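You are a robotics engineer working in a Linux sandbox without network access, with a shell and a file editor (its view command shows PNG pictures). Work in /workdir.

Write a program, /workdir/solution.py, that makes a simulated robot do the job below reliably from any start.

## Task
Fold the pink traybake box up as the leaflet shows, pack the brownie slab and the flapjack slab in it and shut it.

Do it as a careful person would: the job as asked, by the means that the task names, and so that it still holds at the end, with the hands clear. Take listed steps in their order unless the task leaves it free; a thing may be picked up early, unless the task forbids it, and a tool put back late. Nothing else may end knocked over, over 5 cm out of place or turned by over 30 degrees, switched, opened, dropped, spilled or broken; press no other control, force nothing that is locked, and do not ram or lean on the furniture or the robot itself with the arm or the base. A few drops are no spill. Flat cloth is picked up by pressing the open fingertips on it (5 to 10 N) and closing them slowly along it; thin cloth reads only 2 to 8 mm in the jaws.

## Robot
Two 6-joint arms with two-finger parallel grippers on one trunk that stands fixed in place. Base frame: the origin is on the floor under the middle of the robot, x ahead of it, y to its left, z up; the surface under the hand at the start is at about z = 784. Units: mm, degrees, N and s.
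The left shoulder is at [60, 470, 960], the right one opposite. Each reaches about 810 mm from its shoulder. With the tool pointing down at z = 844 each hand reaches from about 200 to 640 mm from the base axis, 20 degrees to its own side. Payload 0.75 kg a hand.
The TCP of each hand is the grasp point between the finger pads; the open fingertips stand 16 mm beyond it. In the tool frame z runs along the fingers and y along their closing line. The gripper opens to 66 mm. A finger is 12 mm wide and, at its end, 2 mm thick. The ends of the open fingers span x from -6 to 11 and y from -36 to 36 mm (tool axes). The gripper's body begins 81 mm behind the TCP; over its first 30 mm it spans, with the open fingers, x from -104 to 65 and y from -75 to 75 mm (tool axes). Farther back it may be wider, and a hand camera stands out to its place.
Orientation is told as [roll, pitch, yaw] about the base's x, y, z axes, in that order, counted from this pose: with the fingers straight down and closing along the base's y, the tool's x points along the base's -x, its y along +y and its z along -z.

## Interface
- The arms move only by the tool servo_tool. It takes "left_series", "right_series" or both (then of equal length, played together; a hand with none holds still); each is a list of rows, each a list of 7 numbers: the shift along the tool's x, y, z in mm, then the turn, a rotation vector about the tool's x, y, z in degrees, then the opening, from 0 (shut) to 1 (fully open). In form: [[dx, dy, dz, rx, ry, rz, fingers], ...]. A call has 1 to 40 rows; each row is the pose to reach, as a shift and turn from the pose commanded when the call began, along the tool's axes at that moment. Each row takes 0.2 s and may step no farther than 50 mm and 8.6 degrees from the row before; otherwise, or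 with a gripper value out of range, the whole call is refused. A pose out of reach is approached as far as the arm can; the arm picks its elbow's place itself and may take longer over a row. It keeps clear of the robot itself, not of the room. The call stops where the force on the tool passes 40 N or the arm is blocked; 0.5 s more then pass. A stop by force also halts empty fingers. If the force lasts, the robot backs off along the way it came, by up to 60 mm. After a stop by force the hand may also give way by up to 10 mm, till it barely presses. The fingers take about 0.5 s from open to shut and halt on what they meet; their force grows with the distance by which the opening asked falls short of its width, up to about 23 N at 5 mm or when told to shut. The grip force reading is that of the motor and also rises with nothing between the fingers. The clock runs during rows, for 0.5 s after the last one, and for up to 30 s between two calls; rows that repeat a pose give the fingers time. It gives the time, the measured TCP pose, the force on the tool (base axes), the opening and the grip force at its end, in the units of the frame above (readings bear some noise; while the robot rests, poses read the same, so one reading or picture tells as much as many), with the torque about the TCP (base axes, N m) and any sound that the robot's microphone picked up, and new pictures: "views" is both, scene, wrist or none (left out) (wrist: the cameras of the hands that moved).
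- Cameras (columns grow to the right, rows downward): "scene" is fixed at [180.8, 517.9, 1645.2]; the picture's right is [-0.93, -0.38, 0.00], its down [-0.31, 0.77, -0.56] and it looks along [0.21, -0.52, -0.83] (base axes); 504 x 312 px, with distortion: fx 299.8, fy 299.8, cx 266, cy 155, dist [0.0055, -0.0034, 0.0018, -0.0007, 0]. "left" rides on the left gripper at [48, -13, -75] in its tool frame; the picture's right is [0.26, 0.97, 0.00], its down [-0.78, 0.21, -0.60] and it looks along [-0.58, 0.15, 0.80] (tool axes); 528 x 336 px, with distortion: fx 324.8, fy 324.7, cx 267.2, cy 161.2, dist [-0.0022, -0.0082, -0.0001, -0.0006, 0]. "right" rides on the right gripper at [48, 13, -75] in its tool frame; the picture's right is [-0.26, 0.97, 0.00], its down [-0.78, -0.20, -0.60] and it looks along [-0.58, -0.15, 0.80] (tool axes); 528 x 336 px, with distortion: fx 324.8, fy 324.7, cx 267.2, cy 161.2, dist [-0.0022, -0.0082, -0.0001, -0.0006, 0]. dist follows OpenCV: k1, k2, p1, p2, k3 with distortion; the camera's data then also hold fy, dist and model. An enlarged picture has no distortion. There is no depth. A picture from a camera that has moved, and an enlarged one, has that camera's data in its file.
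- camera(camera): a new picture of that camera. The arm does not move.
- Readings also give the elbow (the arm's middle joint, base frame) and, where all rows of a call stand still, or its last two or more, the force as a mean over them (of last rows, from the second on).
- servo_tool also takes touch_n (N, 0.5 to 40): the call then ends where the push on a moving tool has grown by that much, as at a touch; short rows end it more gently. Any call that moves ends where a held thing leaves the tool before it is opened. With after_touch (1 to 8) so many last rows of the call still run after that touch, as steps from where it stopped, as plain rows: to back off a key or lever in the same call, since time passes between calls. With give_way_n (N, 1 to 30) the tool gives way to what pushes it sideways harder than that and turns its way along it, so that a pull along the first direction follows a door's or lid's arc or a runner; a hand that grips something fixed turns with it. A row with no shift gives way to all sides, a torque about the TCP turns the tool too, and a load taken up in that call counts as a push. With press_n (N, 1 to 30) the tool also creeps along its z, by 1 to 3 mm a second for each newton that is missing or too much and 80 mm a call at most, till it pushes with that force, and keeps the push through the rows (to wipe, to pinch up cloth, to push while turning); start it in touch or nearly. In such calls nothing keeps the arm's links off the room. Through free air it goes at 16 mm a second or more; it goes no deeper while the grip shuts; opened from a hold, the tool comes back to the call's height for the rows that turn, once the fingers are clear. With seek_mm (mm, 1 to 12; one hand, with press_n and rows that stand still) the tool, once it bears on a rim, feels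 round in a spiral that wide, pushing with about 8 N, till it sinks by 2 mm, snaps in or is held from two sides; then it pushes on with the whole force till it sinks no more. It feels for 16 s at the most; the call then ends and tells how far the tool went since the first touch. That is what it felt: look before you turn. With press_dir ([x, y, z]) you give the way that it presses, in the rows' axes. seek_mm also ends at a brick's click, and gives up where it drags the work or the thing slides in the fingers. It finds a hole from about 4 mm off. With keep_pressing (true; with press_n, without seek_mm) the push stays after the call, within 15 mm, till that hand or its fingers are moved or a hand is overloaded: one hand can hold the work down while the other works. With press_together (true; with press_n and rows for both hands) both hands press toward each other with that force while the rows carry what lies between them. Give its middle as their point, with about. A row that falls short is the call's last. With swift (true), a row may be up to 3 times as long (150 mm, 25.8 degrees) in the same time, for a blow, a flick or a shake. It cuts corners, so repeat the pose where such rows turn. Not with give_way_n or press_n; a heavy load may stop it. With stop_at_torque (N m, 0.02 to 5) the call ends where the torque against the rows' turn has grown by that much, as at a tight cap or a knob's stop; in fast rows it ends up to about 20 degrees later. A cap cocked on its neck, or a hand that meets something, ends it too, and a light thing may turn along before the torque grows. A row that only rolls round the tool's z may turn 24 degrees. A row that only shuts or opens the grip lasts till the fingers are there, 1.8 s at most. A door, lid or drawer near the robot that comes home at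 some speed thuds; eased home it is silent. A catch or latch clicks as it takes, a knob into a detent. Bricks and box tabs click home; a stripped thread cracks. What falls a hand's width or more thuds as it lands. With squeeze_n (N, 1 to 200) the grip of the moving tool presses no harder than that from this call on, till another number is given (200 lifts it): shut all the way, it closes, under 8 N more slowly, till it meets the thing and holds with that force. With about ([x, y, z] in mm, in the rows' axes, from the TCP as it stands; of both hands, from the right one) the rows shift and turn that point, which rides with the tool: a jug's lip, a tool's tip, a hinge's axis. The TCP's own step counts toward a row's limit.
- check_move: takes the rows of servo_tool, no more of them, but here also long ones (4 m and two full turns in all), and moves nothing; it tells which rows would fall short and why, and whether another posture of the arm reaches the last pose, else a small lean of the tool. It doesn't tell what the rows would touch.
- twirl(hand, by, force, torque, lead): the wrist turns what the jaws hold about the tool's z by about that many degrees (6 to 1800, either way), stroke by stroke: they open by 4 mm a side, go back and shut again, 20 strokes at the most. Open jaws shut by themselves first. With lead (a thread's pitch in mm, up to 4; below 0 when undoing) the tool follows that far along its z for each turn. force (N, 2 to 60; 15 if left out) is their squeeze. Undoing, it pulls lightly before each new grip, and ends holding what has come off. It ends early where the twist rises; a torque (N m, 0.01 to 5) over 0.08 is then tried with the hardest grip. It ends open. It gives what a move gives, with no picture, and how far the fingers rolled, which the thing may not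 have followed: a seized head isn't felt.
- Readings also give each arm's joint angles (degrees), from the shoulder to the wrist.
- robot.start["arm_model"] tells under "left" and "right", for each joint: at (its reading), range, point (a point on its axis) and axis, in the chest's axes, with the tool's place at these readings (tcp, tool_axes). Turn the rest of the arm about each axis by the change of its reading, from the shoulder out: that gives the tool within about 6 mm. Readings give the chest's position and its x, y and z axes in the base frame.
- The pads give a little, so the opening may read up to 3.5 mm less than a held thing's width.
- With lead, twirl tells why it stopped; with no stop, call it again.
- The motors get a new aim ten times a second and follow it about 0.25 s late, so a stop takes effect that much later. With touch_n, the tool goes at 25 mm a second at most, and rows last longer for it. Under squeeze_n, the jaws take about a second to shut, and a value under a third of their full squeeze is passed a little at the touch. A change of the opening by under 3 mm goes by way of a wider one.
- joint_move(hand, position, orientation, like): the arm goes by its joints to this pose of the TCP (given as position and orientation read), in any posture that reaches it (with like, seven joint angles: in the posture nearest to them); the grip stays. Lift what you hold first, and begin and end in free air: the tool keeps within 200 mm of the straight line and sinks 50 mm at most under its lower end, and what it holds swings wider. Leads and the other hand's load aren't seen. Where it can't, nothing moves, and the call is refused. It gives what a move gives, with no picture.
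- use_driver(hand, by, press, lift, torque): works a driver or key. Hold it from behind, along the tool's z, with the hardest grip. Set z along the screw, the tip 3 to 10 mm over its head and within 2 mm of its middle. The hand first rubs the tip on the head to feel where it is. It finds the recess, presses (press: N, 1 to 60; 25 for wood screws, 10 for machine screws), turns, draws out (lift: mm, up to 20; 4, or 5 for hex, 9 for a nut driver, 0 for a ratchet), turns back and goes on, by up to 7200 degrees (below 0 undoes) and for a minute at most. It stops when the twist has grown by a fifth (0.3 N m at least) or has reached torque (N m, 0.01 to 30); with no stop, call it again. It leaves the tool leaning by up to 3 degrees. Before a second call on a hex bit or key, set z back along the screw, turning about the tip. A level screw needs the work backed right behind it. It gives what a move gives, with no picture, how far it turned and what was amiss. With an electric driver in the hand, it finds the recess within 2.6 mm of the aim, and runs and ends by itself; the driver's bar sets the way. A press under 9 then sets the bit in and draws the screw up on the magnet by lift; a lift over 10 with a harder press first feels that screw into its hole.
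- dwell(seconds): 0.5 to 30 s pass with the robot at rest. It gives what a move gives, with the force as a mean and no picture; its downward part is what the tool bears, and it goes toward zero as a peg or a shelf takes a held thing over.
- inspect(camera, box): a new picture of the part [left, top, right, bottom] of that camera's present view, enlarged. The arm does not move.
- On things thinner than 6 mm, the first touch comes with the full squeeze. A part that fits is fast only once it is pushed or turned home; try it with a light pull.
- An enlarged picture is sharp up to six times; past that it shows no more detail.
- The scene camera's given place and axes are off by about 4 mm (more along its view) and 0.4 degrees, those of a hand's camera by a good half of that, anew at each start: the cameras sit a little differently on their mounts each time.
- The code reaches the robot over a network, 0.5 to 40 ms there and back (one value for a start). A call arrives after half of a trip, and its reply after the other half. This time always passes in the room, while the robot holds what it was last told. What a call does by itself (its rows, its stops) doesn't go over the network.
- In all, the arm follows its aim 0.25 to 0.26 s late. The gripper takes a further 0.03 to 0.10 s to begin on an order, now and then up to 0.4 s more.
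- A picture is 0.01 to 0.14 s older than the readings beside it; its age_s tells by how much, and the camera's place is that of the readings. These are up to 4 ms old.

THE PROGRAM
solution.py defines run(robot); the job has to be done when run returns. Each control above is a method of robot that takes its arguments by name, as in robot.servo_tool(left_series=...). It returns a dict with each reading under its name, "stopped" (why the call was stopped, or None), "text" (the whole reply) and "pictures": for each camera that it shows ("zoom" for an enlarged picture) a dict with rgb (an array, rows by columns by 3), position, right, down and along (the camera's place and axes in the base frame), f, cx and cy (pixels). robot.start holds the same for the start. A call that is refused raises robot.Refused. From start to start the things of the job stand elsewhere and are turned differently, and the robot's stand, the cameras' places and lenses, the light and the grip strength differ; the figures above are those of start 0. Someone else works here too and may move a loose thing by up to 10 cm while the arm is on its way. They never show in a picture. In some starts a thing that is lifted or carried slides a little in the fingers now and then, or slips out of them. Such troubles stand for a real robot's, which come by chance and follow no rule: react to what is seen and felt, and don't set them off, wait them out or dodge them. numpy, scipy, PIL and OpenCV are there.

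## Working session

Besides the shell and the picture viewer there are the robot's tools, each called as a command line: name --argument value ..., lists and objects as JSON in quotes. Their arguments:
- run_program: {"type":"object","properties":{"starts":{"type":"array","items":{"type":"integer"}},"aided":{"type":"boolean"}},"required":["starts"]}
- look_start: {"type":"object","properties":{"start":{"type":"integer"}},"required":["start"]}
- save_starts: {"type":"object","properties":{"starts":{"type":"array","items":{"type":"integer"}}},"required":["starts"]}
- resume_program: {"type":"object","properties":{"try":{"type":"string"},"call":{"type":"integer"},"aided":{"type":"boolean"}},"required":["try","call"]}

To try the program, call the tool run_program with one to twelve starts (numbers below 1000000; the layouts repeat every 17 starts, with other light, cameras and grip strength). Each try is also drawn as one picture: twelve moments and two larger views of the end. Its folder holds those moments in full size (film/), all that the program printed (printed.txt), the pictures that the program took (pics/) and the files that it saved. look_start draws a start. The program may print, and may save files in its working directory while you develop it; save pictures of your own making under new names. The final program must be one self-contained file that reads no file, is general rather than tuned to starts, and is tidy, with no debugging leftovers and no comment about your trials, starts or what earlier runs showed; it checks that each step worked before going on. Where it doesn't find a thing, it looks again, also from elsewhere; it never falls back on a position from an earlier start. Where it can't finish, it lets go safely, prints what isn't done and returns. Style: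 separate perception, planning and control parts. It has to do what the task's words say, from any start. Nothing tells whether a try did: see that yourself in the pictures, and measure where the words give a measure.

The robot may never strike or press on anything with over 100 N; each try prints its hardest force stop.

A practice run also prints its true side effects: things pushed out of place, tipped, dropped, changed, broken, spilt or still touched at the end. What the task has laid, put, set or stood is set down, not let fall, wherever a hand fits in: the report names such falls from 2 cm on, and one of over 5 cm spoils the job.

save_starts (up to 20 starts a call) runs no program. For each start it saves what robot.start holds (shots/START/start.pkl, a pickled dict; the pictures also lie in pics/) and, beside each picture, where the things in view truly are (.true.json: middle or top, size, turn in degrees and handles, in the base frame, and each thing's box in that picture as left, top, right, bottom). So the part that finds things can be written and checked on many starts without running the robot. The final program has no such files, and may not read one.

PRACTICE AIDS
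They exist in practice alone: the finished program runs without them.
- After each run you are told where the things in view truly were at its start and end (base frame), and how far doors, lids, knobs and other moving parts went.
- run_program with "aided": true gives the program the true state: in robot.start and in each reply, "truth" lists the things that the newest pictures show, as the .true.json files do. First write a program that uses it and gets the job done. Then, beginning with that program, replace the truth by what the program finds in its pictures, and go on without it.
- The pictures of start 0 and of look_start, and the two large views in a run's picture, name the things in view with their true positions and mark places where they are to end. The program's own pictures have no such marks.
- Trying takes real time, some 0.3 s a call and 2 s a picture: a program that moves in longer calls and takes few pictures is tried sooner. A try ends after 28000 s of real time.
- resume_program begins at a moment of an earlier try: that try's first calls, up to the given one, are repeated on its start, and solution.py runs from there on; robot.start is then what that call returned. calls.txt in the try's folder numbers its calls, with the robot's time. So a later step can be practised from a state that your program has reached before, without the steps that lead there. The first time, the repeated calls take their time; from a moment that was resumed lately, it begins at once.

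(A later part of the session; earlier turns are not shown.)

```bash
cd /workdir; wc -l src/*.py; cat src/e_job.py
```

```text
  332 src/a_geometry.py
  437 src/b_perception.py
  424 src/c_planning.py
  242 src/d_control.py
  648 src/e_job.py
 2083 total


class Worker:
    """Looks at the box, and moves the hands about it in its frame."""

    HOLD = 18.0  # force with which a hand holds the box down

    def __init__(self, robot):
        self.rig = Rig(robot)
        self.eyes = Eyes(self.rig)
        self.frame, self.angles = Frame.on_table(0, 0, 0), dict.fromkeys(CREASES, 0.0)
        self.found, self.fixed, self.last_seen, self.creased = False, {}, {}, set()

    def ensure(self, goal, done, act, enough=None, tries=3):
        """Acts till a goal is reached. After the last try, `enough` tells whether the job can go on all the same."""
        for attempt in range(tries):
            if done():
                return
            try:
                act(attempt)
            except Trouble as trouble:
                print(f"Trouble while trying to {goal}: {trouble}")
                self.back_off()
                if self.found:
                    self.look_again([name for name in CREASES if name in goal or name in self.creased
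                                     or abs(self.angles[name]) > 5])
        if not (enough or done)():
            raise Failure(f"couldn't {goal}")

    # ---- looking ----

    def sees(self, *changed, guesses=({},)):
        """Tries to find where the box is now, and how far the creases that have been worked on are folded."""
        boxes = [Box(self.frame, {**self.angles, **guess}) for guess in guesses]
        free = [name for name in changed if name not in self.fixed]
        result = follow_likeliest(boxes, self.eyes.all_showing(boxes[0]), free)
        if result:
            self.frame, self.angles = result.box.frame, {**result.box.angles, **self.fixed}
            self.last_seen = dict(self.angles)
            self.creased.update(name for name in free if abs(self.angles[name]) > 5)
        return bool(result)

    def look(self, *changed, guesses=({},)):
        if not self.sees(*changed, guesses=guesses):
            raise Trouble("the box doesn't look as it should")

    def look_whether_folded(self, *changed):
        self.look(*changed, guesses=({}, self.last_seen))

    def look_again(self, changed):
        for y in (40, 150, -50):
            self.hover("left", vantage(y, 250))
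            if self.sees(*changed, guesses=({}, self.last_seen)):
                return
        raise Failure("lost sight of the box")

    def look_around(self, find, from_afar=True):
        """What `find` makes of the scene camera's picture or, failing that, of pictures taken from elsewhere."""
        def in_scene():
            return find(self.eyes.scene(table_grid(100.0)[1:-1, 1:-1].reshape(-1, 3))) if from_afar else None

        found = in_scene()
        if from_afar and not found:
            self.park(*HANDS)
            found = in_scene()
        for x, y in product((390, 290, 490, 590), (-200, 20)):
            if found:
                break
            self.make_way("right", self.frame.into((x, y, 0))[1])
            self.hover("right", overview(self.rig.arms["right"].model, x, y).placed(self.frame.inverse()))
            found = find(self.eyes.hand("right")) or in_scene()
        return found

    # ---- moving ----

    def pose(self, hand):
        return self.rig.arms[hand].pose.placed(self.frame.inverse())

    def move(self, hand, *path, **options):
        self.rig.move(**{hand: [pose.placed(self.frame) for pose in path]}, **options)

    def move_both(self, left, right, **options):
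        self.rig.move(*[[pose.placed(self.frame) for pose in path] for path in (left, right)], **options)

    def rise(self, hand, y_to=None):
        """Takes a hand straight up, high enough to pass over the box."""
        if self.rig.arms[hand].width > self.pose(hand).gap + 3:
            self.rig.release(hand, 20)
        pose = self.pose(hand).pressing(0)
        clear = above(pose, clear_height(self.angles, pose.p[1], pose.p[1] if y_to is None else y_to))
        if clear.p[2] > pose.p[2] + 3:
            clear = within_reach(hand, clear.placed(self.frame)).placed(self.frame.inverse())
            self.move(hand, pose, pose.toward(clear, 0.1), clear)

    def hover(self, hand, pose):
        """Takes a hand over the box to a pose, or to right above it if it is low."""
        self.rise(hand, pose.p[1])
        clear = above(pose, clear_height(self.angles, self.pose(hand).p[1], pose.p[1]))
        self.rig.swing(**{hand: pose.at_height(max(pose.p[2], clear.p[2])).placed(self.frame)})

    def approach(self, hand, pose):
        """Hovers over a pose, and makes sure that the box is still where it was."""
        self.hover(hand, pose)
        before = self.frame
        self.look()
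        if off_place(self.frame, before) > 1.5:
            raise Trouble("the box has been moved")

    def make_way(self, hand, y):
        """Takes the other hand aside if it is near where this one is to go."""
        if (self.pose(OTHER[hand]).p[1] - y) * MIRROR[hand] < 150:
            self.hover(OTHER[hand], vantage(y + 170 * MIRROR[hand]))

    def park(self, *hands):
        for hand in hands:
            if np.linalg.norm(self.rig.arms[hand].pose.p - parked(hand).p) > 30:
                self.hover(hand, parked(hand).placed(self.frame.inverse()))

    def back_off(self):
        """Lets go, draws both hands back along their fingers and parks them."""
        for hand, step in product(HANDS, (self.draw_back, self.park)):
            try:
                step(hand)
            except Trouble as trouble:
                print(f"Trouble while taking the {hand} hand away: {trouble}")

    def draw_back(self, hand):
        if self.pose(hand).p[2] < 200:
            self.rig.release(hand, 12)
            pose = self.rig.arms[hand].pose.pressing(0).shifted(z=4)
            self.rig.move(**{hand: [pose, within_reach(hand, pose.shifted(*(-50 * pose.R[:, 2])))]})

    def holds(self, hand, pose):
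        now = self.pose(hand)
        return now.force[2] < -3 and np.linalg.norm(now.p - pose.p) < 15

    def hold(self, hand, pose, force=HOLD):
        """Holds the box down with shut fingertips."""
        if not self.holds(hand, pose):
            self.make_way(hand, pose.p[1])
            self.approach(hand, pose.opened(OPEN))
            shut = self.pose(hand).opened(0)
            self.move(hand, shut, shut, shut, pose.shifted(z=14), pose.shifted(z=5), pose, pose.pressing(force))

    def grip_wall(self):
        """The right hand holds the box by its locked front wall."""
        if not self.holds("right", WALL_GRIP):
            self.make_way("right", WALL_GRIP.p[1] + 40)
            self.approach("right", WALL_GRIP.opened(30))
            self.move("right", WALL_GRIP.opened(30).at_height(70), WALL_GRIP.opened(30))
            self.move("right", WALL_GRIP, WALL_GRIP, WALL_GRIP.pressing(5))
            if not 5 < self.rig.arms["right"].width < 14:
                raise Trouble("the front wall isn't in the jaws")

    def stroke(self, hand, stroke, seconds):
        """Folds a panel, holds it so for the crease to set, and lets it come back."""
        self.hover(hand, stroke.entry[0])
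        if len(stroke.entry) > 1:
            self.move(hand, stroke.entry[0].shifted(z=22), stroke.entry[0].shifted(z=10))
            self.move(hand, *stroke.entry, *stroke.path[:2], step=4)
            self.move(hand, *stroke.path[2:], step=15)
        else:
            self.move(hand, *stroke.entry, *stroke.path, step=15)
        self.rig.wait(seconds)
        self.move(hand, *stroke.back)


class Job(Worker):
    """The steps of the job, each with its check."""

    DRAG = 12.0  # force with which fingertips bear on the box to drag it
    GENTLE = 3.5  # squeeze that holds a slab without denting it

    def __init__(self, robot):
        super().__init__(robot)
        self.views, self.blanks, self.slabs = [], [], {}
        self.place = None

    @property
    def locked(self):
        return "inner wall" in self.fixed

    # ---- finding the blank, and calibrating on it ----

    def survey(self):
        for hand in HANDS:
            self.rig.jump(hand, parked(hand))
        self.ensure("calibrate the arms", lambda: self.agreeing_views() >= 5, self.study_blank)
        picture = self.eyes.scene(table_grid(100.0)[1:-1, 1:6].reshape(-1, 3))
        self.slabs = {name: slab for name in SLABS if (slab := find_slab(picture, name, self.frame))}

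    def square_up(self):
        self.bring_to(work_place((185, 215), 201, self.slabs.values()))
        self.ensure("calibrate the arms", lambda: self.agreeing_views() >= 11, self.study_blank)

    def agreeing_views(self):
        return min(sum(view.hand == hand for view in self.views) for hand in HANDS)

    def find_blank(self):
        blank = self.look_around(lambda picture: find_blank([picture]))
        if not blank:
            raise Failure("couldn't find the flat box")
        self.frame, self.found = blank.frame, True
        return Box(self.frame, dict.fromkeys(CREASES, 0.0))

    def study_blank(self, _):
        """Both hands view the blank from several sides. That calibrates the arms, and then the scene camera."""
        self.park(*HANDS)
        blank, views = self.find_blank(), list(self.views)
        for hand, arm in self.rig.arms.items():
            self.park(OTHER[hand])
            used = [arm.joints] + [view.joints for view in views if view.hand == hand]
            for pose in viewpoints(arm.model, blank.frame, 8, used):
                with suppress(Trouble):
                    self.rig.swing(**{hand: pose})
                    views.append(View(hand, arm.joints, self.eyes.hand(hand, (10, 3)), len(self.blanks)))
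        self.park(*HANDS)
        if off_place(self.find_blank().frame, blank.frame) > 0.4:
            raise Trouble("the box has been moved")
        models = {hand: arm.model for hand, arm in self.rig.arms.items()}
        models, self.blanks, self.views = calibrate(views, self.blanks + [blank], models)
        for hand, arm in self.rig.arms.items():
            arm.model = models[hand]
            arm.restart(arm.pose.gap)
        self.frame = self.blanks[-1].frame
        picture = self.eyes.scene(self.frame.out(box_corners({})))
        picture.frame, picture.doubt = self.eyes.given_scene_frame, (6, 0.4)
        if locate_camera(picture, self.blanks[-1], 36) is not None:
            self.eyes.cameras["scene"].frame = picture.frame

    # ---- moving the box to where both hands reach it ----

    def bring_to(self, place, slack=1.0):
        self.place = place
        self.ensure("bring the box within reach", lambda: off_place(self.frame, place) < slack, self.drag,
                    enough=lambda: off_place(self.frame, place) < 3, tries=3)

    def keep_in_place(self):
        self.bring_to(self.place, 1.8)

    def drag(self, _):
        if self.locked and ease("right", WALL_GRIP.placed(self.frame)) > 3:
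            self.grip_wall()
            paths = {"right": [self.pose("right").placed(frame) for frame in glide(self.frame, self.place, 6)]}
        else:
            spots = {"left": (0, 170), "right": (0, -120)}
            if self.angles["front wall"] > 15 or drag_path("right", spots["right"], [self.frame])[0].R[2, 2] > -cos(56):
                spots = {"left": (0, 170 if self.locked else 20)}
                self.park("right")
            for hand, spot in spots.items():
                self.hold(hand, drag_path(hand, spot, [self.frame])[0].placed(self.frame.inverse()), self.DRAG)
            frames = glide(self.frame, self.place, 6)
            paths = {hand: [pose.pressing(self.DRAG) for pose in drag_path(hand, self.pose(hand).p[:2], frames)]
                     for hand in spots}
        for hand, path in paths.items():
            pull = TABLE_FRICTION * -path[0].force[2] * units(path[-1].p - path[0].p)
            paths[hand] = [pose._replace(force=pose.force + pull) for pose in path] + path[-1:]
        self.rig.move(**paths, step=12, spin=3)
        self.frame = self.place
        self.look()

    # ---- folding ----

    def pinch(self, name, attempt):
        """Starts the crease of a flat panel, so that its edge stays off the table."""
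        plan, press = Pinch(name), (22, 19, 24)[attempt]
        down = plan.pose()
        self.keep_in_place()
        self.park("right")
        self.approach("left", down)
        self.move("left", down.shifted(z=18), down.shifted(z=10))
        self.move("left", down.shifted(z=3), down, *[down.pressing(press * t) for t in (0.5, 0.7, 0.85, 1)], step=5)
        self.move("left", *[pose.pressing(press) for pose in plan.closing()], squeeze_n=9)
        self.move("left", *[pose.pressing(press) for pose in plan.rolling(self.rig.arms["left"].width)])
        self.rig.wait(3)
        loose = self.pose("left").opened(min(self.rig.arms["left"].width + 6, OPEN))
        self.move("left", loose.pressing(press - 6), loose.pressing(0))
        self.move("left", *[loose.pressing(0).shifted(z=z) for z in (4, 16)], down.shifted(z=70), squeeze_n=200)
        self.angles[name] = 11.0
        self.look(name)

    def start_crease(self, name):
        self.ensure(f"lift the {name} off the table", lambda: slope(name, self.angles) > 4.5,
                    partial(self.pinch, name), enough=lambda: True)

    def fold(self, name, plan, hold, to, seconds, good):
        """Folds a panel so far beyond its place that it springs back to there."""
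        def act(attempt):
            if name in EDGES:
                self.start_crease(name)
            if hold is HOLD_LID:
                self.lay_lid_flat()
            else:
                self.keep_in_place()
                self.hold("right", hold)
            self.stroke("left", plan(name, self.angles, to + 4 * attempt), seconds + 4 * attempt)
            self.angles[name] = rest_angle(to - 6)
            self.check_crease(name)

        self.ensure(f"fold the {name}", lambda: self.angles[name] > good, act,
                    enough=lambda: self.angles[name] > good - 12)

    def check_crease(self, name):
        if name in EDGES:
            ears = [ear for ear in CREASES if PANELS[ear].parent == name]
            self.angles.update(dict.fromkeys(ears, -17.0))  # overfolding a side bends its ears back
            self.rise("left")
            self.look_whether_folded(name, *ears)
        else:
            self.hover("left", vantage(0.7 * PANELS[name].hinge[1] + 20))
            self.look_whether_folded(PANELS[name].parent, name)

    def start_creases(self):
        for name in ("near side", "far side", "inner wall"):
            self.start_crease(name)

    def fold_sides(self):
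        for side in SIDES:
            self.fold(f"{side} side", side_fold, HOLD_BASE, 151, 12, good=86)

    def fold_ears(self):
        for side in ("far", "near"):
            self.fold(f"{side} back ear", ear_fold, HOLD_BASE, 162, 9, good=83)
        for side in SIDES:
            self.fold(f"{side} front ear", ear_fold, HOLD_FRONT_WALL[side], 160, 8, good=76)

    def right_sides(self):
        names = ("far side", "near side")

        def act(_):
            self.keep_in_place()
            self.hold("right", HOLD_FRONT_WALL["far"])
            for name in names:
                self.stroke("left", side_nudge(name), 0.5)
                self.angles[name] = 89.0
            self.hover("left", vantage(0))
            self.look(*names)

        self.angles.update({name: min(self.angles[name], 85) for name in names})
        self.ensure("set the sides upright", lambda: min(map(self.angles.get, names)) > 86, act,
                    enough=lambda: min(map(self.angles.get, names)) > 78, tries=2)

    def raise_front(self):
        def act(_):
            self.start_crease("inner wall")
            self.keep_in_place()
            self.hold("left", HOLD_TRAY)
            self.stroke("right", front_raise(self.angles), 8)
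            self.angles.update(zip(FRONT, (50, 1, 12)))
            self.look_whether_folded(*FRONT)

        self.ensure("raise the front wall", lambda: self.angles["front wall"] > 35, act)

    def lock_front(self):
        self.bring_to(work_place((70, 115), 112, self.slabs.values()))
        self.ensure("lock the inner wall's tabs", lambda: self.locked, self.lock_tabs, tries=5)

    def front_stands(self):
        return self.angles["front wall"] > 83

    def lock_tabs(self, _):
        self.keep_in_place()
        self.rig.clicked &= self.front_stands()
        if not self.rig.clicked:
            self.roll_front()
            self.close_wall()
            self.start_tabs()
            self.look_at_front()
        if self.front_stands():
            self.press_tabs_home()
            self.look_at_front()
        if self.front_stands() and self.rig.clicked:
            self.fixed = LOCKED

    def roll_front(self):
        """The right hand rolls the inner wall over the ears, and ends astride the front wall."""
        self.hold("left", HOLD_BACK_WALL)
        astride = wall_squeeze(-2, 22).shifted(y=4)
        if self.front_stands():
            self.hover("right", wall_squeeze(-2, 34))
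            self.move("right", wall_squeeze(-2, 34), astride, step=15)
        else:
            start, *path = front_roll(self.angles)
            self.hover("right", start.shifted(y=-25))
            self.move("right", start.shifted(y=-20), start)
            self.move("right", *path, astride, step=10)
        self.angles.update(SPRUNG_OPEN)

    def close_wall(self):
        """The jaws rock the inner wall till its tabs have slid over the base to their slots."""
        for _ in range(5):
            self.move("right", wall_squeeze(-4, 12), wall_squeeze(-14), wall_squeeze(-14), wall_squeeze(-2))
            if self.rig.arms["right"].width < 10.3:
                return
            self.move("right", *[wall_squeeze(0, 17)] * 2)
        raise Trouble("the inner wall doesn't come close to the front wall")

    def start_tabs(self):
        """The jaws pry the tabs down into their slots; if these don't click, the left hand helps."""
        for helped in (False, False, True, True):
            if not self.rig.clicked:
                self.move("right", *[wall_squeeze(-5, 14).shifted(y=2)] * 2)
                self.move("right", *[wall_squeeze(-5)] * 3)
                if helped:
                    self.press_edge()
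                self.move("right", *[wall_squeeze(lean).pressing(22) for lean in (-5, -2, 1, 4, 7)])
                if helped:
                    self.move("left", EDGE_PRESS, EDGE_PRESS.shifted(z=12), EDGE_PRESS.shifted(y=70, z=40))
        self.move("right", self.pose("right").opened(16).shifted(y=3).pressing(8), *[wall_squeeze(0, OPEN)] * 3)

    def press_edge(self):
        aside = EDGE_PRESS.shifted(y=70, z=40)
        self.hover("left", aside)
        self.move("left", aside, EDGE_PRESS.shifted(z=14))
        pressing = [EDGE_PRESS._replace(force=t * vec(-3, -5, -20)) for t in (0, 0.3, 0.6, 0.85, 1)]
        self.move("left", EDGE_PRESS.shifted(z=6), *pressing)

    def press_tabs_home(self):
        self.hold("left", HOLD_BACK_WALL)
        self.hover("right", TOP_PRESS)
        self.move("right", TOP_PRESS.shifted(z=5), *map(TOP_PRESS.pressing, (0, 7, 14, 18, 21, 23, 25)))
        self.rig.wait(2)
        self.move("right", TOP_PRESS.shifted(z=12), TOP_PRESS.shifted(y=-45, z=60).opened(OPEN))

    def look_at_front(self):
        self.make_way("right", -50)
        self.hover("right", vantage(-90))
        self.look(*FRONT, guesses=(SPRUNG_OPEN, LOCKED))
        if self.front_stands():
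            self.angles.update(LOCKED)

    def start_lid_creases(self):
        for name in ("near wing", "far wing", "flap"):
            self.start_crease(name)

    def raise_back(self):
        by_flap = self.angles["flap"] < 35

        def act(attempt):
            if by_flap:
                self.start_crease("flap")
            self.keep_in_place()
            self.grip_wall()
            if self.angles["back wall"] < 15:
                self.square_back_ears(attempt)
            if not by_flap and slope("lid", self.angles) < 6:
                self.lift_lid()
            self.stroke("left", (back_raise if by_flap else lid_raise)(self.angles), 10)
            self.angles.update(zip(BACK, (42, 9)))
            self.look_whether_folded(*BACK)

        self.ensure("raise the back wall and lid", lambda: self.angles["back wall"] > 33, act)

    def square_back_ears(self, attempt):
        ears = [f"{side} back ear" for side in SIDES]
        self.hover("left", vantage(110))
        self.look("lid", *ears)
        for name in ears:
            if self.angles[name] < 83 or attempt:
                self.stroke("left", ear_nudge(name), 0.5)

    def lift_lid(self):
        """Lifts the lid by its flap, so that its edge stays off the table."""
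        path = flap_lift(self.angles)
        start = path[0].opened(40)
        self.hover("left", start.shifted(*(-40 * start.R[:, 2])))
        self.move("left", start.shifted(*(-40 * start.R[:, 2])), start, step=15)
        self.move("left", path[0], path[0])
        self.move("left", *path, step=15)
        self.rig.wait(3)
        self.move("left", *[path[-1].opened(OPEN)] * 3)
        self.angles["lid"] = 8.0
        self.look(*BACK)

    # ---- packing ----

    def pack(self):
        for name, farthest in zip(SLABS, (115, 85)):
            waiting = [slab for other, slab in self.slabs.items() if not self.packed(other)]
            self.place = work_place((70, farthest), 112, waiting)
            self.ensure(f"pack the {name}", lambda: self.packed(name), partial(self.pack_slab, name), tries=6)

    def packed(self, name):
        return name in self.slabs and in_berth(name, self.frame.inverse().times(self.slabs[name]))

    def sight_slab(self, name, expected):
        """Where the right hand's camera shows a slab; it should be near where it is expected."""
        picture = self.eyes.hand("right")
        slab = follow_slab(picture, name, expected) or find_slab(picture, name, self.frame)
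        if not slab:
            raise Trouble(f"the {name} isn't where it was")
        height = TABLE_Z + CARD * in_tray(self.frame, slab) if lies_flat(slab) else slab.p[2]
        return Frame(vec(*slab.p[:2], height), about_z(expected.yaw + wrap(slab.yaw - expected.yaw, 180)))

    def sight_from_above(self, name, expected, grip):
        self.hover("right", sighting(grip).placed(self.frame.inverse().times(expected)))
        return self.sight_slab(name, expected)

    def pack_slab(self, name, attempt):
        self.slabs.pop(name, None)
        self.bring_to(self.place, 1.4)
        slab = self.look_around(lambda picture: find_slab(picture, name, self.frame), from_afar=attempt % 3 < 2)
        if not slab:
            raise Trouble(f"the {name} isn't to be seen")
        self.hover("left", vantage(180))
        for _ in range(3):
            carry = slab_carry(slab, self.frame.times(BERTH[name]))
            to_box = (carry.margin > 4 and lies_flat(slab)) or in_tray(self.frame, slab)
            if not to_box:
                carry = slab_fetch(slab, self.frame, self.slabs.values())
            slab = self.sight_from_above(name, carry.frames[0], carry.grip)
            if off_place(slab, carry.frames[0]) < 1.5:
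                grip = self.pick_up(name, slab, carry.grip)
                self.set_down(name, grip, None if to_box else carry.frames[-1])
                return

    def pick_up(self, name, slab, grip):
        """Takes a slab in the right hand; gives the hand's pose in the slab's frame."""
        wide, gap = grip.opened(SLAB[0] + 8 if in_tray(self.frame, slab) else OPEN), SLAB[0] - 13
        self.rig.move(right=[wide.shifted(z=z).placed(slab) for z in (40, 26, 26)])
        seen = self.sight_slab(name, slab) if lies_flat(slab) else slab
        if off_place(seen, slab) > 1.5:
            raise Trouble(f"the {name} has been moved")
        self.rig.move(right=[wide.shifted(z=z).placed(seen) for z in (22, 0)], step=12)
        self.rig.grasp("right", gap, self.GENTLE)
        self.check_grip(name)
        return Pose(seen.into(self.rig.arms["right"].tips.p) * (0, 1, 1), grip.R, gap)

    def check_grip(self, name):
        arm = self.rig.arms["right"]
        self.rig.carrying = arm.pose.gap + 3 < arm.width < SLAB[0] + 4
        if not self.rig.carrying:
            raise Trouble(f"the {name} isn't in the jaws")

    def held_at(self, grip):
        return self.rig.arms["right"].tips.times(Frame(grip.p, grip.R).inverse())

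    def set_down(self, name, grip, place):
        """Takes the held slab to a place on the table or, with none given, to its berth; failing that, back."""
        start = self.held_at(grip)
        self.look()
        place = place or self.frame.times(BERTH[name])
        for goal in (place, place, Frame(start.p, about_z(start.yaw))):
            try:
                self.carry(name, grip, goal)
                break
            except Trouble as trouble:
                print(f"Trouble while carrying the {name}: {trouble}")
                self.rig.wait(1.5)
                self.check_grip(name)
        self.rig.release("right", SLAB[0] + 5 - self.rig.arms["right"].width)
        self.slabs[name] = self.sight_from_above(name, goal, grip)
        self.look()

    def carry(self, name, grip, place):
        """Carries the held slab, no higher than need be, and lowers it till it rests."""
        way = [grip.placed(frame) for frame in slab_way(self.held_at(grip), place, self.frame)]
        self.rig.move(right=way + way[-1:] + [grip.shifted(z=z).placed(place) for z in (30, 24)])
        self.rig.settle("right")
        self.check_grip(name)
        self.rig.move(right=[grip.pressing(2.5).placed(place)], step=8)

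    # ---- shutting ----

    def fold_lid_panels(self):
        self.bring_to(Frame.on_table(405, -35, 0))
        for side in SIDES:
            self.fold(f"{side} wing", wing_fold, HOLD_LID, 160, 10, good=87)
        self.fold("flap", flap_fold, HOLD_LID, 110, 8, good=52)

    def lay_lid_flat(self):
        """The right hand holds the sprung lid down, so that the table backs it while its wings and flap are folded."""
        if not self.holds("right", HOLD_LID):
            self.keep_in_place()
            self.hold("right", lid_laying(self.angles)[0], 0)
            self.move("right", *lid_laying(self.angles), HOLD_LID.pressing(self.HOLD), step=5)
            self.angles.update({"back wall": 0.0, "lid": 0.0})
            self.look()

    def is_shut(self):
        return slope("lid", self.angles) > 173 and self.angles["back wall"] > 80 and self.angles["flap"] > 40

    def shut(self):
        def act(_):
            self.keep_in_place()
            self.lower_lid()
            self.tuck_flap()
            self.press_lid()

        self.ensure("shut the lid", self.is_shut, act)

    def lower_lid(self):
        brace = front_brace()
        self.rise("right")
        self.rig.swing(right=brace.shifted(y=-25, z=35).placed(self.frame))
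        self.move("right", brace.shifted(y=-8))
        start = {"back wall": np.clip(self.angles["back wall"] - 4, 38, 86), "lid": self.angles["lid"]}
        stages = blend(start, {"back wall": 90, "lid": max(20, start["lid"])}, {"lid": 60}, step=8)
        path = [lid_hold(stage["lid"], stage["back wall"]) for stage in stages]
        self.hover("left", path[0].shifted(y=150, z=100))
        self.move("left", path[0].shifted(y=130, z=100), path[0].shifted(y=60, z=25), path[0])
        self.move_both(path, [front_brace(max(0, -pose.force[1] - 1)) for pose in path], step=8)
        self.move("right", brace.shifted(y=-12))
        self.angles.update(stages[-1])
        self.sees("lid", "flap")

    def tuck_flap(self):
        lid, flap = slope("lid", self.angles) - 90, self.angles["flap"]
        start = flap_tuck(lid, flap - 22, 0)
        self.move("right", front_brace().shifted(y=-35), start.shifted(y=-40), start)
        steps = np.linspace(0, 1, 7)
        self.move_both([lid_hold(60, brace=3.5 * t) for t in steps],
                       [flap_tuck(lid + t * (62 - lid), flap + t * (110 - flap), 4.5 * t) for t in steps], step=5)
        lids = (65, 70, 75)
        self.move_both([lid_hold(a, brace=3.5) for a in lids], [flap_tuck(a, 110, 4.5) for a in lids], step=5)
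        self.move_both([lid_hold(76)] * 2, [flap_tuck(75, 100, 0), flap_tuck(75, 100, 0).shifted(y=-25, z=12)], step=8)

    def press_lid(self):
        self.move("left", *[lid_hold(a) for a in (80, 85, 90)], lid_hold(90).pressing(6), step=5)
        self.rig.wait(8)
        self.move("left", lid_hold(90).pressing(0), lid_hold(90).pressing(0).shifted(y=6, z=15), step=4)
        self.angles.update(dict.fromkeys(BACK, 90.0))
        self.move("left", self.pose("left").shifted(y=90, z=130))
        self.park("right")
        self.hover("left", vantage(0, 250))
        self.rig.wait(5)
        self.look(*BACK)


def run(robot):
    job = Job(robot)
    stages = [
        ("the box isn't folded up", (job.survey, job.square_up, job.start_creases, job.fold_sides, job.fold_ears,
                                     job.right_sides, job.raise_front, job.lock_front, job.start_lid_creases,
                                     job.raise_back)),
        ("the slabs aren't both packed", (job.pack,)),
        ("the lid isn't shut", (job.fold_lid_panels, job.raise_back, job.shut)),
    ]
    try:
        while stages:
            for step in stages[0][1]:
                step()
            del stages[0]
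        print("The box is folded, packed and shut.")
    except (Failure, Trouble) as failure:
        print(f"Not done ({failure}): {', '.join(undone for undone, _ in stages)}.")
    finally:
        job.back_off()
```

```bash
cd /workdir; cat src/b_perception.py
```

```text
# =============================================================================
# Perception
# =============================================================================

def ramp(values, zero, one):
    return np.clip((values - zero) / (one - zero), 0, 1)


class Camera:
    def __init__(self, data, frame):
        self.frame, self.size = frame, vec(*data["rgb"].shape[1::-1])
        self.focal, self.centre = vec(data["f"], data.get("fy", data["f"])), vec(data["cx"], data["cy"])
        self.distortion = data.get("dist", np.zeros(5))

    def project(self, points):
        local = self.frame.into(points)
        x, y = np.moveaxis(np.clip(local[..., :2] / np.maximum(local[..., 2:], 1e-3), -1.6, 1.6), -1, 0)
        k1, k2, p1, p2, k3 = self.distortion
        r = x * x + y * y
        scale = 1 + r * (k1 + r * (k2 + r * k3))
        return np.stack([x * scale + 2 * p1 * x * y + p2 * (r + 2 * x * x),
                         y * scale + p1 * (r + 2 * y * y) + 2 * p2 * x * y], -1) * self.focal + self.centre

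    def pixel_size(self, point):
        return np.linalg.norm(point - self.frame.p) / self.focal[0]


class Picture(Camera):
    """A picture with its camera's frame, its colours relative to white, and where the dark robot hides things."""

    def __init__(self, data, frame, doubt):
        """`doubt` tells by how much the camera may be off, in mm and in degrees about its PIVOT."""
        super().__init__(data, frame)
        self.doubt = doubt
        rgb = cv2.GaussianBlur(data["rgb"].astype("float32"), (0, 0), 0.6) + 6
        red, blue, self.light = np.log(rgb[..., 0] / rgb[..., 1]), np.log(rgb[..., 2] / rgb[..., 1]), rgb.mean(2)
        magenta = cv2.blur(red + blue, (5, 5))  # a warm or cold cast hardly changes this
        card = (magenta > 0.2) & (self.light > 50)
        grey = (np.abs(magenta) < 0.13) & (np.abs(red - blue) < 0.4) & (rgb.max(2) < 250)
        grey &= self.light >= np.percentile(self.light[grey], 60) if grey.any() else False
        self.red, self.blue = (tint - (np.median(tint[grey]) if grey.any() else 0) for tint in (red, blue))
        pink = self.red + 1.5 * np.minimum(cv2.blur(self.blue, (3, 3)) + 0.03, 0)
        usual = (max(np.median(pink[card]), 0.15), np.median(self.light[card])) if card.sum() > 300 else (0.3, 150)
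        pink, shade = pink / usual[0], self.light / usual[1]
        dark = (shade < 0.72) & (cv2.blur(pink, (3, 3)) < 0.7 + 0.3 * ramp(shade, 0.6, 0.4))
        self.pink = np.clip(pink, 0, 1)
        self.hidden = cv2.dilate(cv2.erode(dark.astype("float32"), np.ones((5, 5))), np.ones((11, 11)))


def sample(layer, pixels, outside=0.0):
    return ndimage.map_coordinates(layer, [pixels[..., 1], pixels[..., 0]], order=1, cval=outside)


def given_frame(data):
    u, _, v = np.linalg.svd(np.column_stack([data["right"], data["down"], data["along"]]))
    return Frame(vec(*data["position"]), u @ v)


PIVOT = 100 * EZ  # in a camera's axes; near the fingertips, for a hand's camera

# ---- following the box ------------------------------------------------------

def crease_along(name, a, b):
    """The crease that an edge of a panel lies along, or None for a cut edge."""
    for crease in CREASES:
        parent, hinge, outward, _ = PANELS[crease]
        if name in (crease, parent) and np.abs((np.array([a, b]) - hinge) @ outward).max() < 1:
            return crease
    return None


def edges(outline):
    """Each edge of a polygon with the way out of it."""
    sense = np.sign(cv2.contourArea(outline.astype("float32"), True))
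    corners = lifted(outline, 0)
    return [(a, b, sense * np.cross(unit(b - a), EZ)) for a, b in zip(corners, np.roll(corners, -1, 0))]


def _rim_table():
    """Points along the flat panels' edges: place, the way out of the card, panel, and whether it is a cut edge."""
    rows = []
    for index, (name, panel) in enumerate(PANELS.items()):
        for a, b, out in edges(panel.outline):
            length, crease = np.linalg.norm(b - a), crease_along(name, a, b)
            if length > 8 and crease in (None, name):
                spots = np.linspace(3, length - 3, int(length / 4))
                rows += [(a + spot * unit(b - a), out, index, not crease) for spot in spots]
    return map(np.array, zip(*rows))


def _inner_points(outline):
    """A grid of points well inside a flat panel."""
    grid = product(*(np.arange(low + 6, high, 11) for low, high in zip(outline.min(0), outline.max(0))))
    inside = [point for point in grid if cv2.pointPolygonTest(outline.astype("float32"), point, True) > 5]
    return lifted(np.reshape(inside, (-1, 2)), CARD / 2)


def _faces(name):
    """The planes that bound a flat panel: normals, distances, and which are pink, as cut edges aren't."""
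    hull = PANELS[name].outline[ConvexHull(PANELS[name].outline).vertices]
    rows = [(out, out @ a, bool(crease_along(name, a, b))) for a, b, out in edges(hull)]
    return [np.array(part) for part in zip((EZ, CARD, True), (-EZ, 0, True), *rows)]


RIM, RIM_OUT, RIM_PANEL, RIM_CUT = _rim_table()
INNER = {name: _inner_points(panel.outline) for name, panel in PANELS.items()}
FACES = [_faces(name) for name in PANELS]
MOVED_BY = np.array([[hangs_on(name, crease) for crease in CREASES] for name in PANELS])
Rims = namedtuple("Rims", "points across along panel")


def cast(frames, eye, points):
    """For rays from the eye through points: how far along that way they meet a panel, and whether it is pink."""
    met, pink = np.full(points.shape[:-1], np.inf), np.zeros(points.shape[:-1], bool)
    for frame, (normals, distances, colours) in zip(frames, FACES):
        rates = (points - eye) @ (frame.R @ normals.T) + 1e-9
        crossings = (distances - normals @ frame.into(eye)) / rates
        entries = np.where(rates < 0, crossings, -np.inf)
        entry = entries.max(-1)
        first = (entry > 0) & (entry < np.minimum(met, np.where(rates > 0, crossings, np.inf).min(-1)))
        met[first], pink[first] = entry[first], colours[entries[first].argmax(-1)]
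    return met, pink


def visible_rims(box, picture, among=slice(None)):
    """The rim points at which a picture should show the pink end, with the ways across and along the rim."""
    frames = [box.frame.times(frame) for frame in panel_frames(box.angles).values()]
    eye, panel = picture.frame.p, RIM_PANEL[among]
    origins, axes = (np.array(part)[panel] for part in zip(*frames))
    normal, outward = axes[:, :, 2], np.einsum("nij,nj->ni", axes, RIM_OUT[among])
    middle = np.einsum("nij,nj->ni", axes, RIM[among] + CARD / 2 * EZ) + origins
    sight, distance = units(eye - middle), np.linalg.norm(eye - middle, axis=1)
    side, along = np.sign(np.sum(sight * normal, 1, keepdims=True)), np.cross(normal, outward)
    across = side * units(np.cross(along, sight))
    points = middle + CARD / 2 * np.where(RIM_CUT[among, None], side * normal, across)
    blur = np.maximum(1.1 * distance / picture.focal[0], 1.2)[:, None] * across
    met, pink = cast(frames, eye, np.array([points - blur, points, points + blur]))
    keep = pink[0] & ~pink[2] & ((1 - met[1]) * distance < 4)
    return Rims(points[keep], across[keep], along[keep], panel[keep])


def find_rims(picture, rims, reach):
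    """Where across each rim, within `reach` mm, the pink falls off most: offset, fall, and whether the place shows."""
    step = max(0.7 * picture.pixel_size(rims.points.mean(0)), 0.45) if len(rims.points) else 1.0
    count = int(reach / step) + 4
    offsets = np.arange(-count, count + 1) * step
    start, end, beside = picture.project(rims.points + np.array([0 * rims.along, rims.across, 1.3 * rims.along]))
    pixels = start[:, None] + offsets[:, None] * (end - start)[:, None]
    pink = np.mean([sample(picture.pink, pixels + k * (beside - start)[:, None]) for k in (-1, 0, 1)], 0)
    shows = sample(picture.hidden, pixels, 1.0) == 0
    fall, offsets = (pink[:, :-4] - pink[:, 4:]) * (shows[:, :-4] & shows[:, 4:]), offsets[2:-2]
    best = 1 + np.argmax((fall * (1 - 0.35 * (offsets / offsets[-1]) ** 2))[:, 1:-1], 1)
    before, peak, after = (fall[np.arange(len(fall)), best + k] for k in (-1, 0, 1))
    offset = offsets[best] + step / 2 * np.clip((before - after) / np.minimum(before - 2 * peak + after, -1e-6), -2, 2)
    return offset, peak * (peak >= np.maximum(before, after)), shows[:, count - 2] & shows[:, count + 2]


def support(box, pictures, crease, among):
    """For each panel, how well the pictures bear out the chosen rims; the crease's own panel also has to look pink."""
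    scores = np.zeros(len(PANELS))
    inner = box.frame.out(panel_frames(box.angles)[crease].out(INNER[crease]))
    for picture in pictures:
        pixels = picture.project(inner)
        bare = (sample(picture.pink, pixels) < 0.3) & (sample(picture.hidden, pixels, 1.0) == 0)
        scores[list(PANELS).index(crease)] -= 0.3 * bare.sum()
        rims = visible_rims(box, picture, among)
        offset, fall, shows = find_rims(picture, rims, 2.5)
        np.add.at(scores, rims.panel, (np.minimum(fall, 0.6) / (1 + (offset / 4) ** 2) - 0.2) * shows)
    return dict(zip(PANELS, scores))


def search_angle(box, pictures, crease):
    """Tries all angles of one crease; the inner wall's takes the narrow wall top along."""
    def turned(by):
        share = 0.45 * (crease == "inner wall")
        return box._replace(angles={**box.angles, crease: box.angles[crease] + (1 - share) * by,
                                    "wall top": box.angles["wall top"] + share * by})

    def merit(by, among):
        scores = support(turned(by), pictures, crease, among)
        farther_out = [name for name in PANELS if name != crease and hangs_on(name, crease)]
        scores.update({name: max(scores[name], -1) for name in farther_out})  # these may stand at other angles
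        return sum(scores.values()) - min(abs(by) / 10, 2)

    now = box.angles[crease] + box.angles["wall top"] * (crease == "inner wall")
    low, high = (-3, 98) if PANELS[crease].parent == "base" else (-40, 125)
    high = {"inner wall": 185, "back wall": 94, "lid": 100}.get(crease, high)
    turns = np.array([by for by in np.arange(-210, 210, 3.5) if low < now + by < high or by == 0])
    merits = np.array([merit(by, MOVED_BY[RIM_PANEL, CREASES.index(crease)]) for by in turns])
    peaks = sorted(np.flatnonzero(merits == ndimage.maximum_filter1d(merits, 7)), key=lambda i: -merits[i])[:3]
    # All rims judge between the best angles, since a panel also hides some.
    return turned(max(turns[peaks], key=lambda by: merit(by, slice(None))))


def search_place(box, pictures, reach):
    """Tries places and turns of the whole box within `reach` mm, on ever finer grids."""
    step = reach / 6
    while True:
        grid = np.array(list(product(range(-6, 7), range(-6, 7), [0]))) * step
        turns = np.arange(-5, 6) * step / 3.3
        scores = np.zeros((len(turns), len(grid)))
        for picture in pictures:
            rims = visible_rims(box, picture)
            pairs = rims.points[::3] - box.frame.p + np.multiply.outer([-0.8 * step, 0.8 * step], rims.across[::3])
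            for score, by in zip(scores, turns):
                pixels = picture.project(pairs[:, None] @ about_z(by).T + grid[:, None] + box.frame.p)
                inner, outer = sample(picture.pink, pixels)
                score += np.sum((inner - outer - 0.1) * (sample(picture.hidden, pixels[1], 1.0) == 0), 1)
        i, j = np.unravel_index(np.argmax(scores - np.linalg.norm(grid, axis=1) / reach), scores.shape)
        box = box._replace(frame=Frame(box.frame.p + grid[j], about_z(turns[i]) @ box.frame.R))
        if step < 4:
            return box
        step /= 2.7


Fit = namedtuple("Fit", "box covariance shown matched")


def fit(box, pictures, doubts, reaches=(7, 4, 2.5, 2.5)):
    """Moves the box, its creases and the pictures' frames till the rims lie on the edges that the pictures show.

    `doubts` are the spreads of the box's x, y and yaw and of each crease. The result tells the covariance of these
    and of each picture's shift and turn, and for each panel how many rim points showed and how many matched.
    """
    spreads = np.concatenate([doubts] + [np.repeat(picture.doubt, 3) for picture in pictures])
    change = np.zeros(len(spreads))
    for reach in reaches:
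        rows, offsets, noises, panels, shown = [], [], [], [], np.zeros(len(PANELS))
        frames = [box.frame.times(frame) for frame in panel_frames(box.angles).values()][1:]
        hinges = [(frame.out(PANELS[name].hinge), frame.R @ np.cross(PANELS[name].outward, EZ))
                  for name, frame in zip(CREASES, frames)]
        for i, picture in enumerate(pictures):
            rims = visible_rims(box, picture)
            offset, fall, shows = find_rims(picture, rims, reach)
            lever = [np.radians(np.cross(rims.points - origin, rims.across)) @ axis
                     for origin, axis in [(box.frame.p, EZ), *hinges, (picture.frame.out(PIVOT), np.eye(3))]]
            row = np.zeros((len(offset), len(spreads)))
            row[:, :3] = np.column_stack([rims.across[:, :2], lever[0]])
            row[:, 3:len(doubts)] = np.transpose(lever[1:-1]) * MOVED_BY[rims.panel]
            row[:, len(doubts) + 6 * i:][:, :6] = -np.column_stack([rims.across, lever[-1]])
            found = fall > 0.25
            rows.append(row[found]), offsets.append(offset[found]), panels.append(rims.panel[found])
            noises.append(0.4 + 0.5 * np.linalg.norm(rims.points[found] - picture.frame.p, axis=1) / picture.focal[0])
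            shown += np.bincount(rims.panel[shows | found], minlength=len(PANELS))
        rows, offsets, noises, panels = map(np.concatenate, (rows, offsets, noises, panels))
        step = np.zeros(len(spreads))
        for width in np.geomspace(reach, max(reach / 5, 0.8), 6):
            weights = 1 / noises ** 2 / (1 + ((offsets - rows @ step) / width) ** 2) ** 2
            covariance = np.linalg.inv(rows.T * weights @ rows + np.diag(spreads ** -2.0))
            step = covariance @ (rows.T * weights @ offsets - change / spreads ** 2)
        change += step
        box = Box(Frame(box.frame.p + (*step[:2], 0), about_z(step[2]) @ box.frame.R),
                  {name: box.angles[name] + by for name, by in zip(CREASES, step[3:])})
        for picture, (shift, tilt) in zip(pictures, step[len(doubts):].reshape(-1, 2, 3)):
            pivot, R = picture.frame.out(PIVOT), turn(tilt)
            picture.frame = Frame(pivot + shift - R @ pivot, R).times(picture.frame)
    matched = np.bincount(panels[np.abs(offsets - rows @ step) < 1.5 * noises], minlength=len(PANELS))
    return Fit(box, covariance, shown, matched)


def convincing(result):
    return result.matched.sum() > max(40, 0.55 * result.shown.sum())


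def follow(box, pictures, changed):
    """The box as the pictures show it, after the given creases have been worked on; None if it isn't near its place."""
    doubts = np.r_[6, 6, 3, [10 if name in changed else 0.5 + 3 * (abs(box.angles[name]) > 3) for name in CREASES]]
    best = None
    for reach in (15, 130):
        guess = search_place(box, pictures, reach)
        for crease in changed:
            guess = guess if crease == "wall top" else search_angle(guess, pictures, crease)
        result = fit(guess, [copy(picture) for picture in pictures], doubts)
        if best is None or result.matched.sum() > 1.15 * best.matched.sum():
            best = result
        if best.matched.sum() > max(80, 0.72 * best.shown.sum()):
            break
    return best if convincing(best) else None


def follow_likeliest(boxes, pictures, changed):
    """As `follow`, from whichever of several guesses the pictures bear out best."""
    results = filter(None, (follow(box, pictures, changed) for box in boxes))
    return max(results, key=lambda result: 3 * result.matched.sum() - result.shown.sum(), default=None)


# ---- finding the blank and the slabs ----------------------------------------

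def table_grid(step):
    """Points, by x and y, over all of the table that the arms may reach."""
    x, y = np.meshgrid(np.arange(150, 800, step), np.arange(-450, 700, step), indexing="ij")
    return np.stack([x, y, np.full_like(x, TABLE_Z)], -1)


def find_blank(pictures):
    """The flat blank, wherever it lies, or None."""
    step = 6.0
    grid = table_grid(step)
    views = [(picture, picture.project(grid)) for picture in pictures]
    pink = sum((sample(picture.pink, pixels) - 0.4) * (1 - sample(picture.hidden, pixels, 1.0))
               for picture, pixels in views)
    places = []
    for yaw in range(-180, 180, 4):
        shape = np.zeros((117, 117), "float32")
        for panel in PANELS.values():
            corners = lifted(panel.outline, 0) @ about_z(yaw).T
            cv2.fillPoly(shape, [np.round(corners[:, 1::-1] / step + 58).astype("int32")], 1)
        scores = cv2.filter2D(pink.astype("float32"), -1, shape, borderType=cv2.BORDER_CONSTANT)
        places.append((scores.max(), *grid.reshape(-1, 3)[scores.argmax(), :2], yaw))
    result = follow(Box(Frame.on_table(*max(places)[1:]), dict.fromkeys(CREASES, 0.0)), pictures, ())
    return result and result.box


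def slab_colours(picture, name):
    """How much each pixel looks like a slab's paper band, and like its cake."""
    red, blue = cv2.blur(picture.red, (3, 3)), cv2.blur(picture.blue, (3, 3))
    if name == "flapjack":
        return ramp(red, -0.05, -0.22), ramp(blue, -0.15, -0.38) * ramp(red, 0, 0.1)
    bright = ramp(picture.light / np.percentile(picture.light, 92), 0.45, 0.65)
    brown = (0.3 + 0.7 * ramp(red - blue, 0.08, 0.22)) * ramp(red + 2 * blue, 0.5, 0.3) * ramp(blue, -0.36, -0.24)
    white = cv2.morphologyEx(bright * ramp(np.abs(red), 0.3, 0.18), cv2.MORPH_CLOSE, np.ones((5, 5)))
    return white, (1 - bright) * brown


def slab_likeness(picture, colours, origins, R, step):
    """For slabs at these origins: how like a slab the band and the two ends look, and how unlike one the ground."""
    half = SLAB / 2
    lines = [np.linspace(0.7 - size, size - 0.7, int(2 * size / step)) for size in half[:2]]
    top = lifted(list(product(*lines)), SLAB[2])
    ring = rim_points(np.array([(1, 1), (-1, 1), (-1, -1), (1, -1)]) * (half[:2] + step / 2), step)
    eye = (picture.frame.p - origins.mean(0)) @ R
    facing_eye = np.any((np.abs(ring) > half[:2]) & (np.sign(ring) * (eye[:2] - ring) > 0), 1)
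    ring = np.column_stack([ring, SLAB[2] * ~facing_eye])
    (band, cake), y = colours, top[:, 1]

    def mean(layer, points):
        return sample(layer, picture.project(points @ R.T + origins[:, None]), 0.5).mean(1)

    return np.array([mean(band, top[np.abs(y) < BAND / 2]), mean(cake, top[y > BAND / 2]),
                     mean(cake, top[y < -BAND / 2]), 1 - mean(cake, ring)])


def fit_slab(picture, colours, slab, least):
    """Moves and turns a slab in its plane till it fits a picture; None if it doesn't."""
    colours = [cv2.GaussianBlur(layer, (0, 0), 1.0 / picture.pixel_size(slab.p)) for layer in colours]
    shifts = np.array(list(product(range(-2, 3), range(-2, 3), [0])))
    for step in (5, 2.5, 1.2, 0.6):
        origins, turns = slab.out(shifts * step), [slab.R @ about_z(by * step) for by in range(-2, 3)]
        likeness = np.array([slab_likeness(picture, colours, origins, R, 3.0).T for R in turns])
        i, j = np.unravel_index(np.argmax(likeness @ (2, 1, 1, 1)), likeness.shape[:2])
        slab = Frame(origins[j], turns[i])
    return slab if likeness[i, j].min() > least and likeness[i, j].mean() > least + 0.2 else None


def follow_slab(picture, name, slab):
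    """A slab that lies flat about where it is expected, or None."""
    return fit_slab(picture, slab_colours(picture, name), slab, 0.45) if lies_flat(slab) else None


def likeliest_slab(picture, colours, pitch, box):
    """The score and frame of the best place for a slab with an end on the ground; a pitched one is near the box."""
    grid = table_grid(6.0) + SLAB[1] / 2 * abs(sin(pitch)) * EZ
    band, cake = (sample(layer, picture.project(grid + SLAB[2] * EZ)) for layer in colours)
    likely = (cv2.blur(band, (5, 5)) > 0.6) & (cv2.blur(cake, (19, 19)) > 0.07)
    if pitch:
        likely &= np.abs(box.into(grid)).max(-1) < 140
    if not likely.any():
        return 0.0, None
    origins, turns = grid[likely], [about_z(yaw) @ turn(pitch * EX) for yaw in range(-90, 90, 10)]
    scores = np.array([slab_likeness(picture, colours, origins, R, 11.0).prod(0) for R in turns])
    i, j = np.unravel_index(scores.argmax(), scores.shape)
    slab = fit_slab(picture, colours, Frame(origins[j], turns[i]), 0.55)
    return (slab_likeness(picture, colours, slab.p[None], slab.R, 3.0).prod() if slab else 0.0), slab


def find_slab(picture, name, box):
    """A slab that lies flat anywhere in a picture or leans on the box, or None."""
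    colours = slab_colours(picture, name)
    found = [(*likeliest_slab(picture, colours, pitch, box), pitch) for pitch in (0, 22, -22, 35, -35, 48, -48)]
    _, slab, _ = max(found, key=lambda way: way[0] * (0.9 if way[2] else 1))
    middle = SLAB[2] / 2 * EZ
    return slab and Frame(slab.out(middle) - middle, about_z(slab.yaw))


# ---- calibrating the arms on the flat blank ---------------------------------

View = namedtuple("View", "hand joints picture place")


def locate_camera(picture, blank, reach):
    """Moves a picture's frame till it fits the flat blank; gives the covariance of its shift and turn, or None."""
    picture.frame = blank.frame.times(search_place(blank, [picture], reach).frame.inverse()).times(picture.frame)
    result = fit(blank, [picture], np.full(3 + len(CREASES), 1e-3), (min(reach / 2, 12), 6, 4, 2.5, 2.5))
    return result.covariance[-6:, -6:] if convincing(result) else None


def calibrate(views, blanks, models):
    """The arm models and the blank's places that explain the hands' views of it best, and the views that agree."""
    count = len(ArmModel.USUAL)
    usual = np.r_[ArmModel.USUAL, ArmModel.USUAL, np.ravel([(*blank.frame.p[:2], blank.frame.yaw) for blank in blanks])]
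    spread = np.r_[ArmModel.SPREAD, ArmModel.SPREAD, [12, 12, 2] * len(blanks)]
    values = np.r_[models["left"].errors, models["right"].errors, usual[2 * count:]]
    scatter = np.diag(np.repeat([0.7, 0.18], 3) ** 2)

    def unpack(x):
        places = x[2 * count:].reshape(-1, 3)
        return ({hand: ArmModel(hand, x[i * count:][:count]) for i, hand in enumerate(HANDS)},
                [blank._replace(frame=Frame.on_table(*place)) for blank, place in zip(blanks, places)])

    def misses(x):
        arms, places = unpack(x)
        rows = [np.zeros(0)]
        for view, seen, weight in located:
            told, seen = arms[view.hand].camera(view.joints), places[view.place].frame.times(seen)
            rows.append(weight @ np.r_[seen.out(PIVOT) - told.out(PIVOT), turn_of(seen.R @ told.R.T)])
        return np.concatenate(rows)

    for reach in (50, 10):
        located = []
        for view in views:
            view.picture.frame = models[view.hand].camera(view.joints)
            covariance = locate_camera(view.picture, blanks[view.place], reach)
            if covariance is not None:
                located.append((view, blanks[view.place].frame.inverse().times(view.picture.frame),
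                                np.linalg.inv(np.linalg.cholesky(covariance + scatter))))
        start = misses(values)
        slopes = np.transpose([(misses(values + 0.01 * step) - start) / 0.01 for step in np.diag(spread)])
        for width in np.geomspace(20, 4, 8):
            miss = misses(values)
            sizes = np.linalg.norm(miss.reshape(-1, 6), axis=1)
            weighted = slopes.T / np.repeat(1 + (sizes / width) ** 2, 6)
            values = values - spread * np.linalg.solve(weighted @ slopes + np.eye(len(values)),
                                                       weighted @ miss + (values - usual) / spread)
        models, blanks = unpack(values)
    return models, blanks, [view for (view, _, _), size in zip(located, sizes) if size < 5]
```

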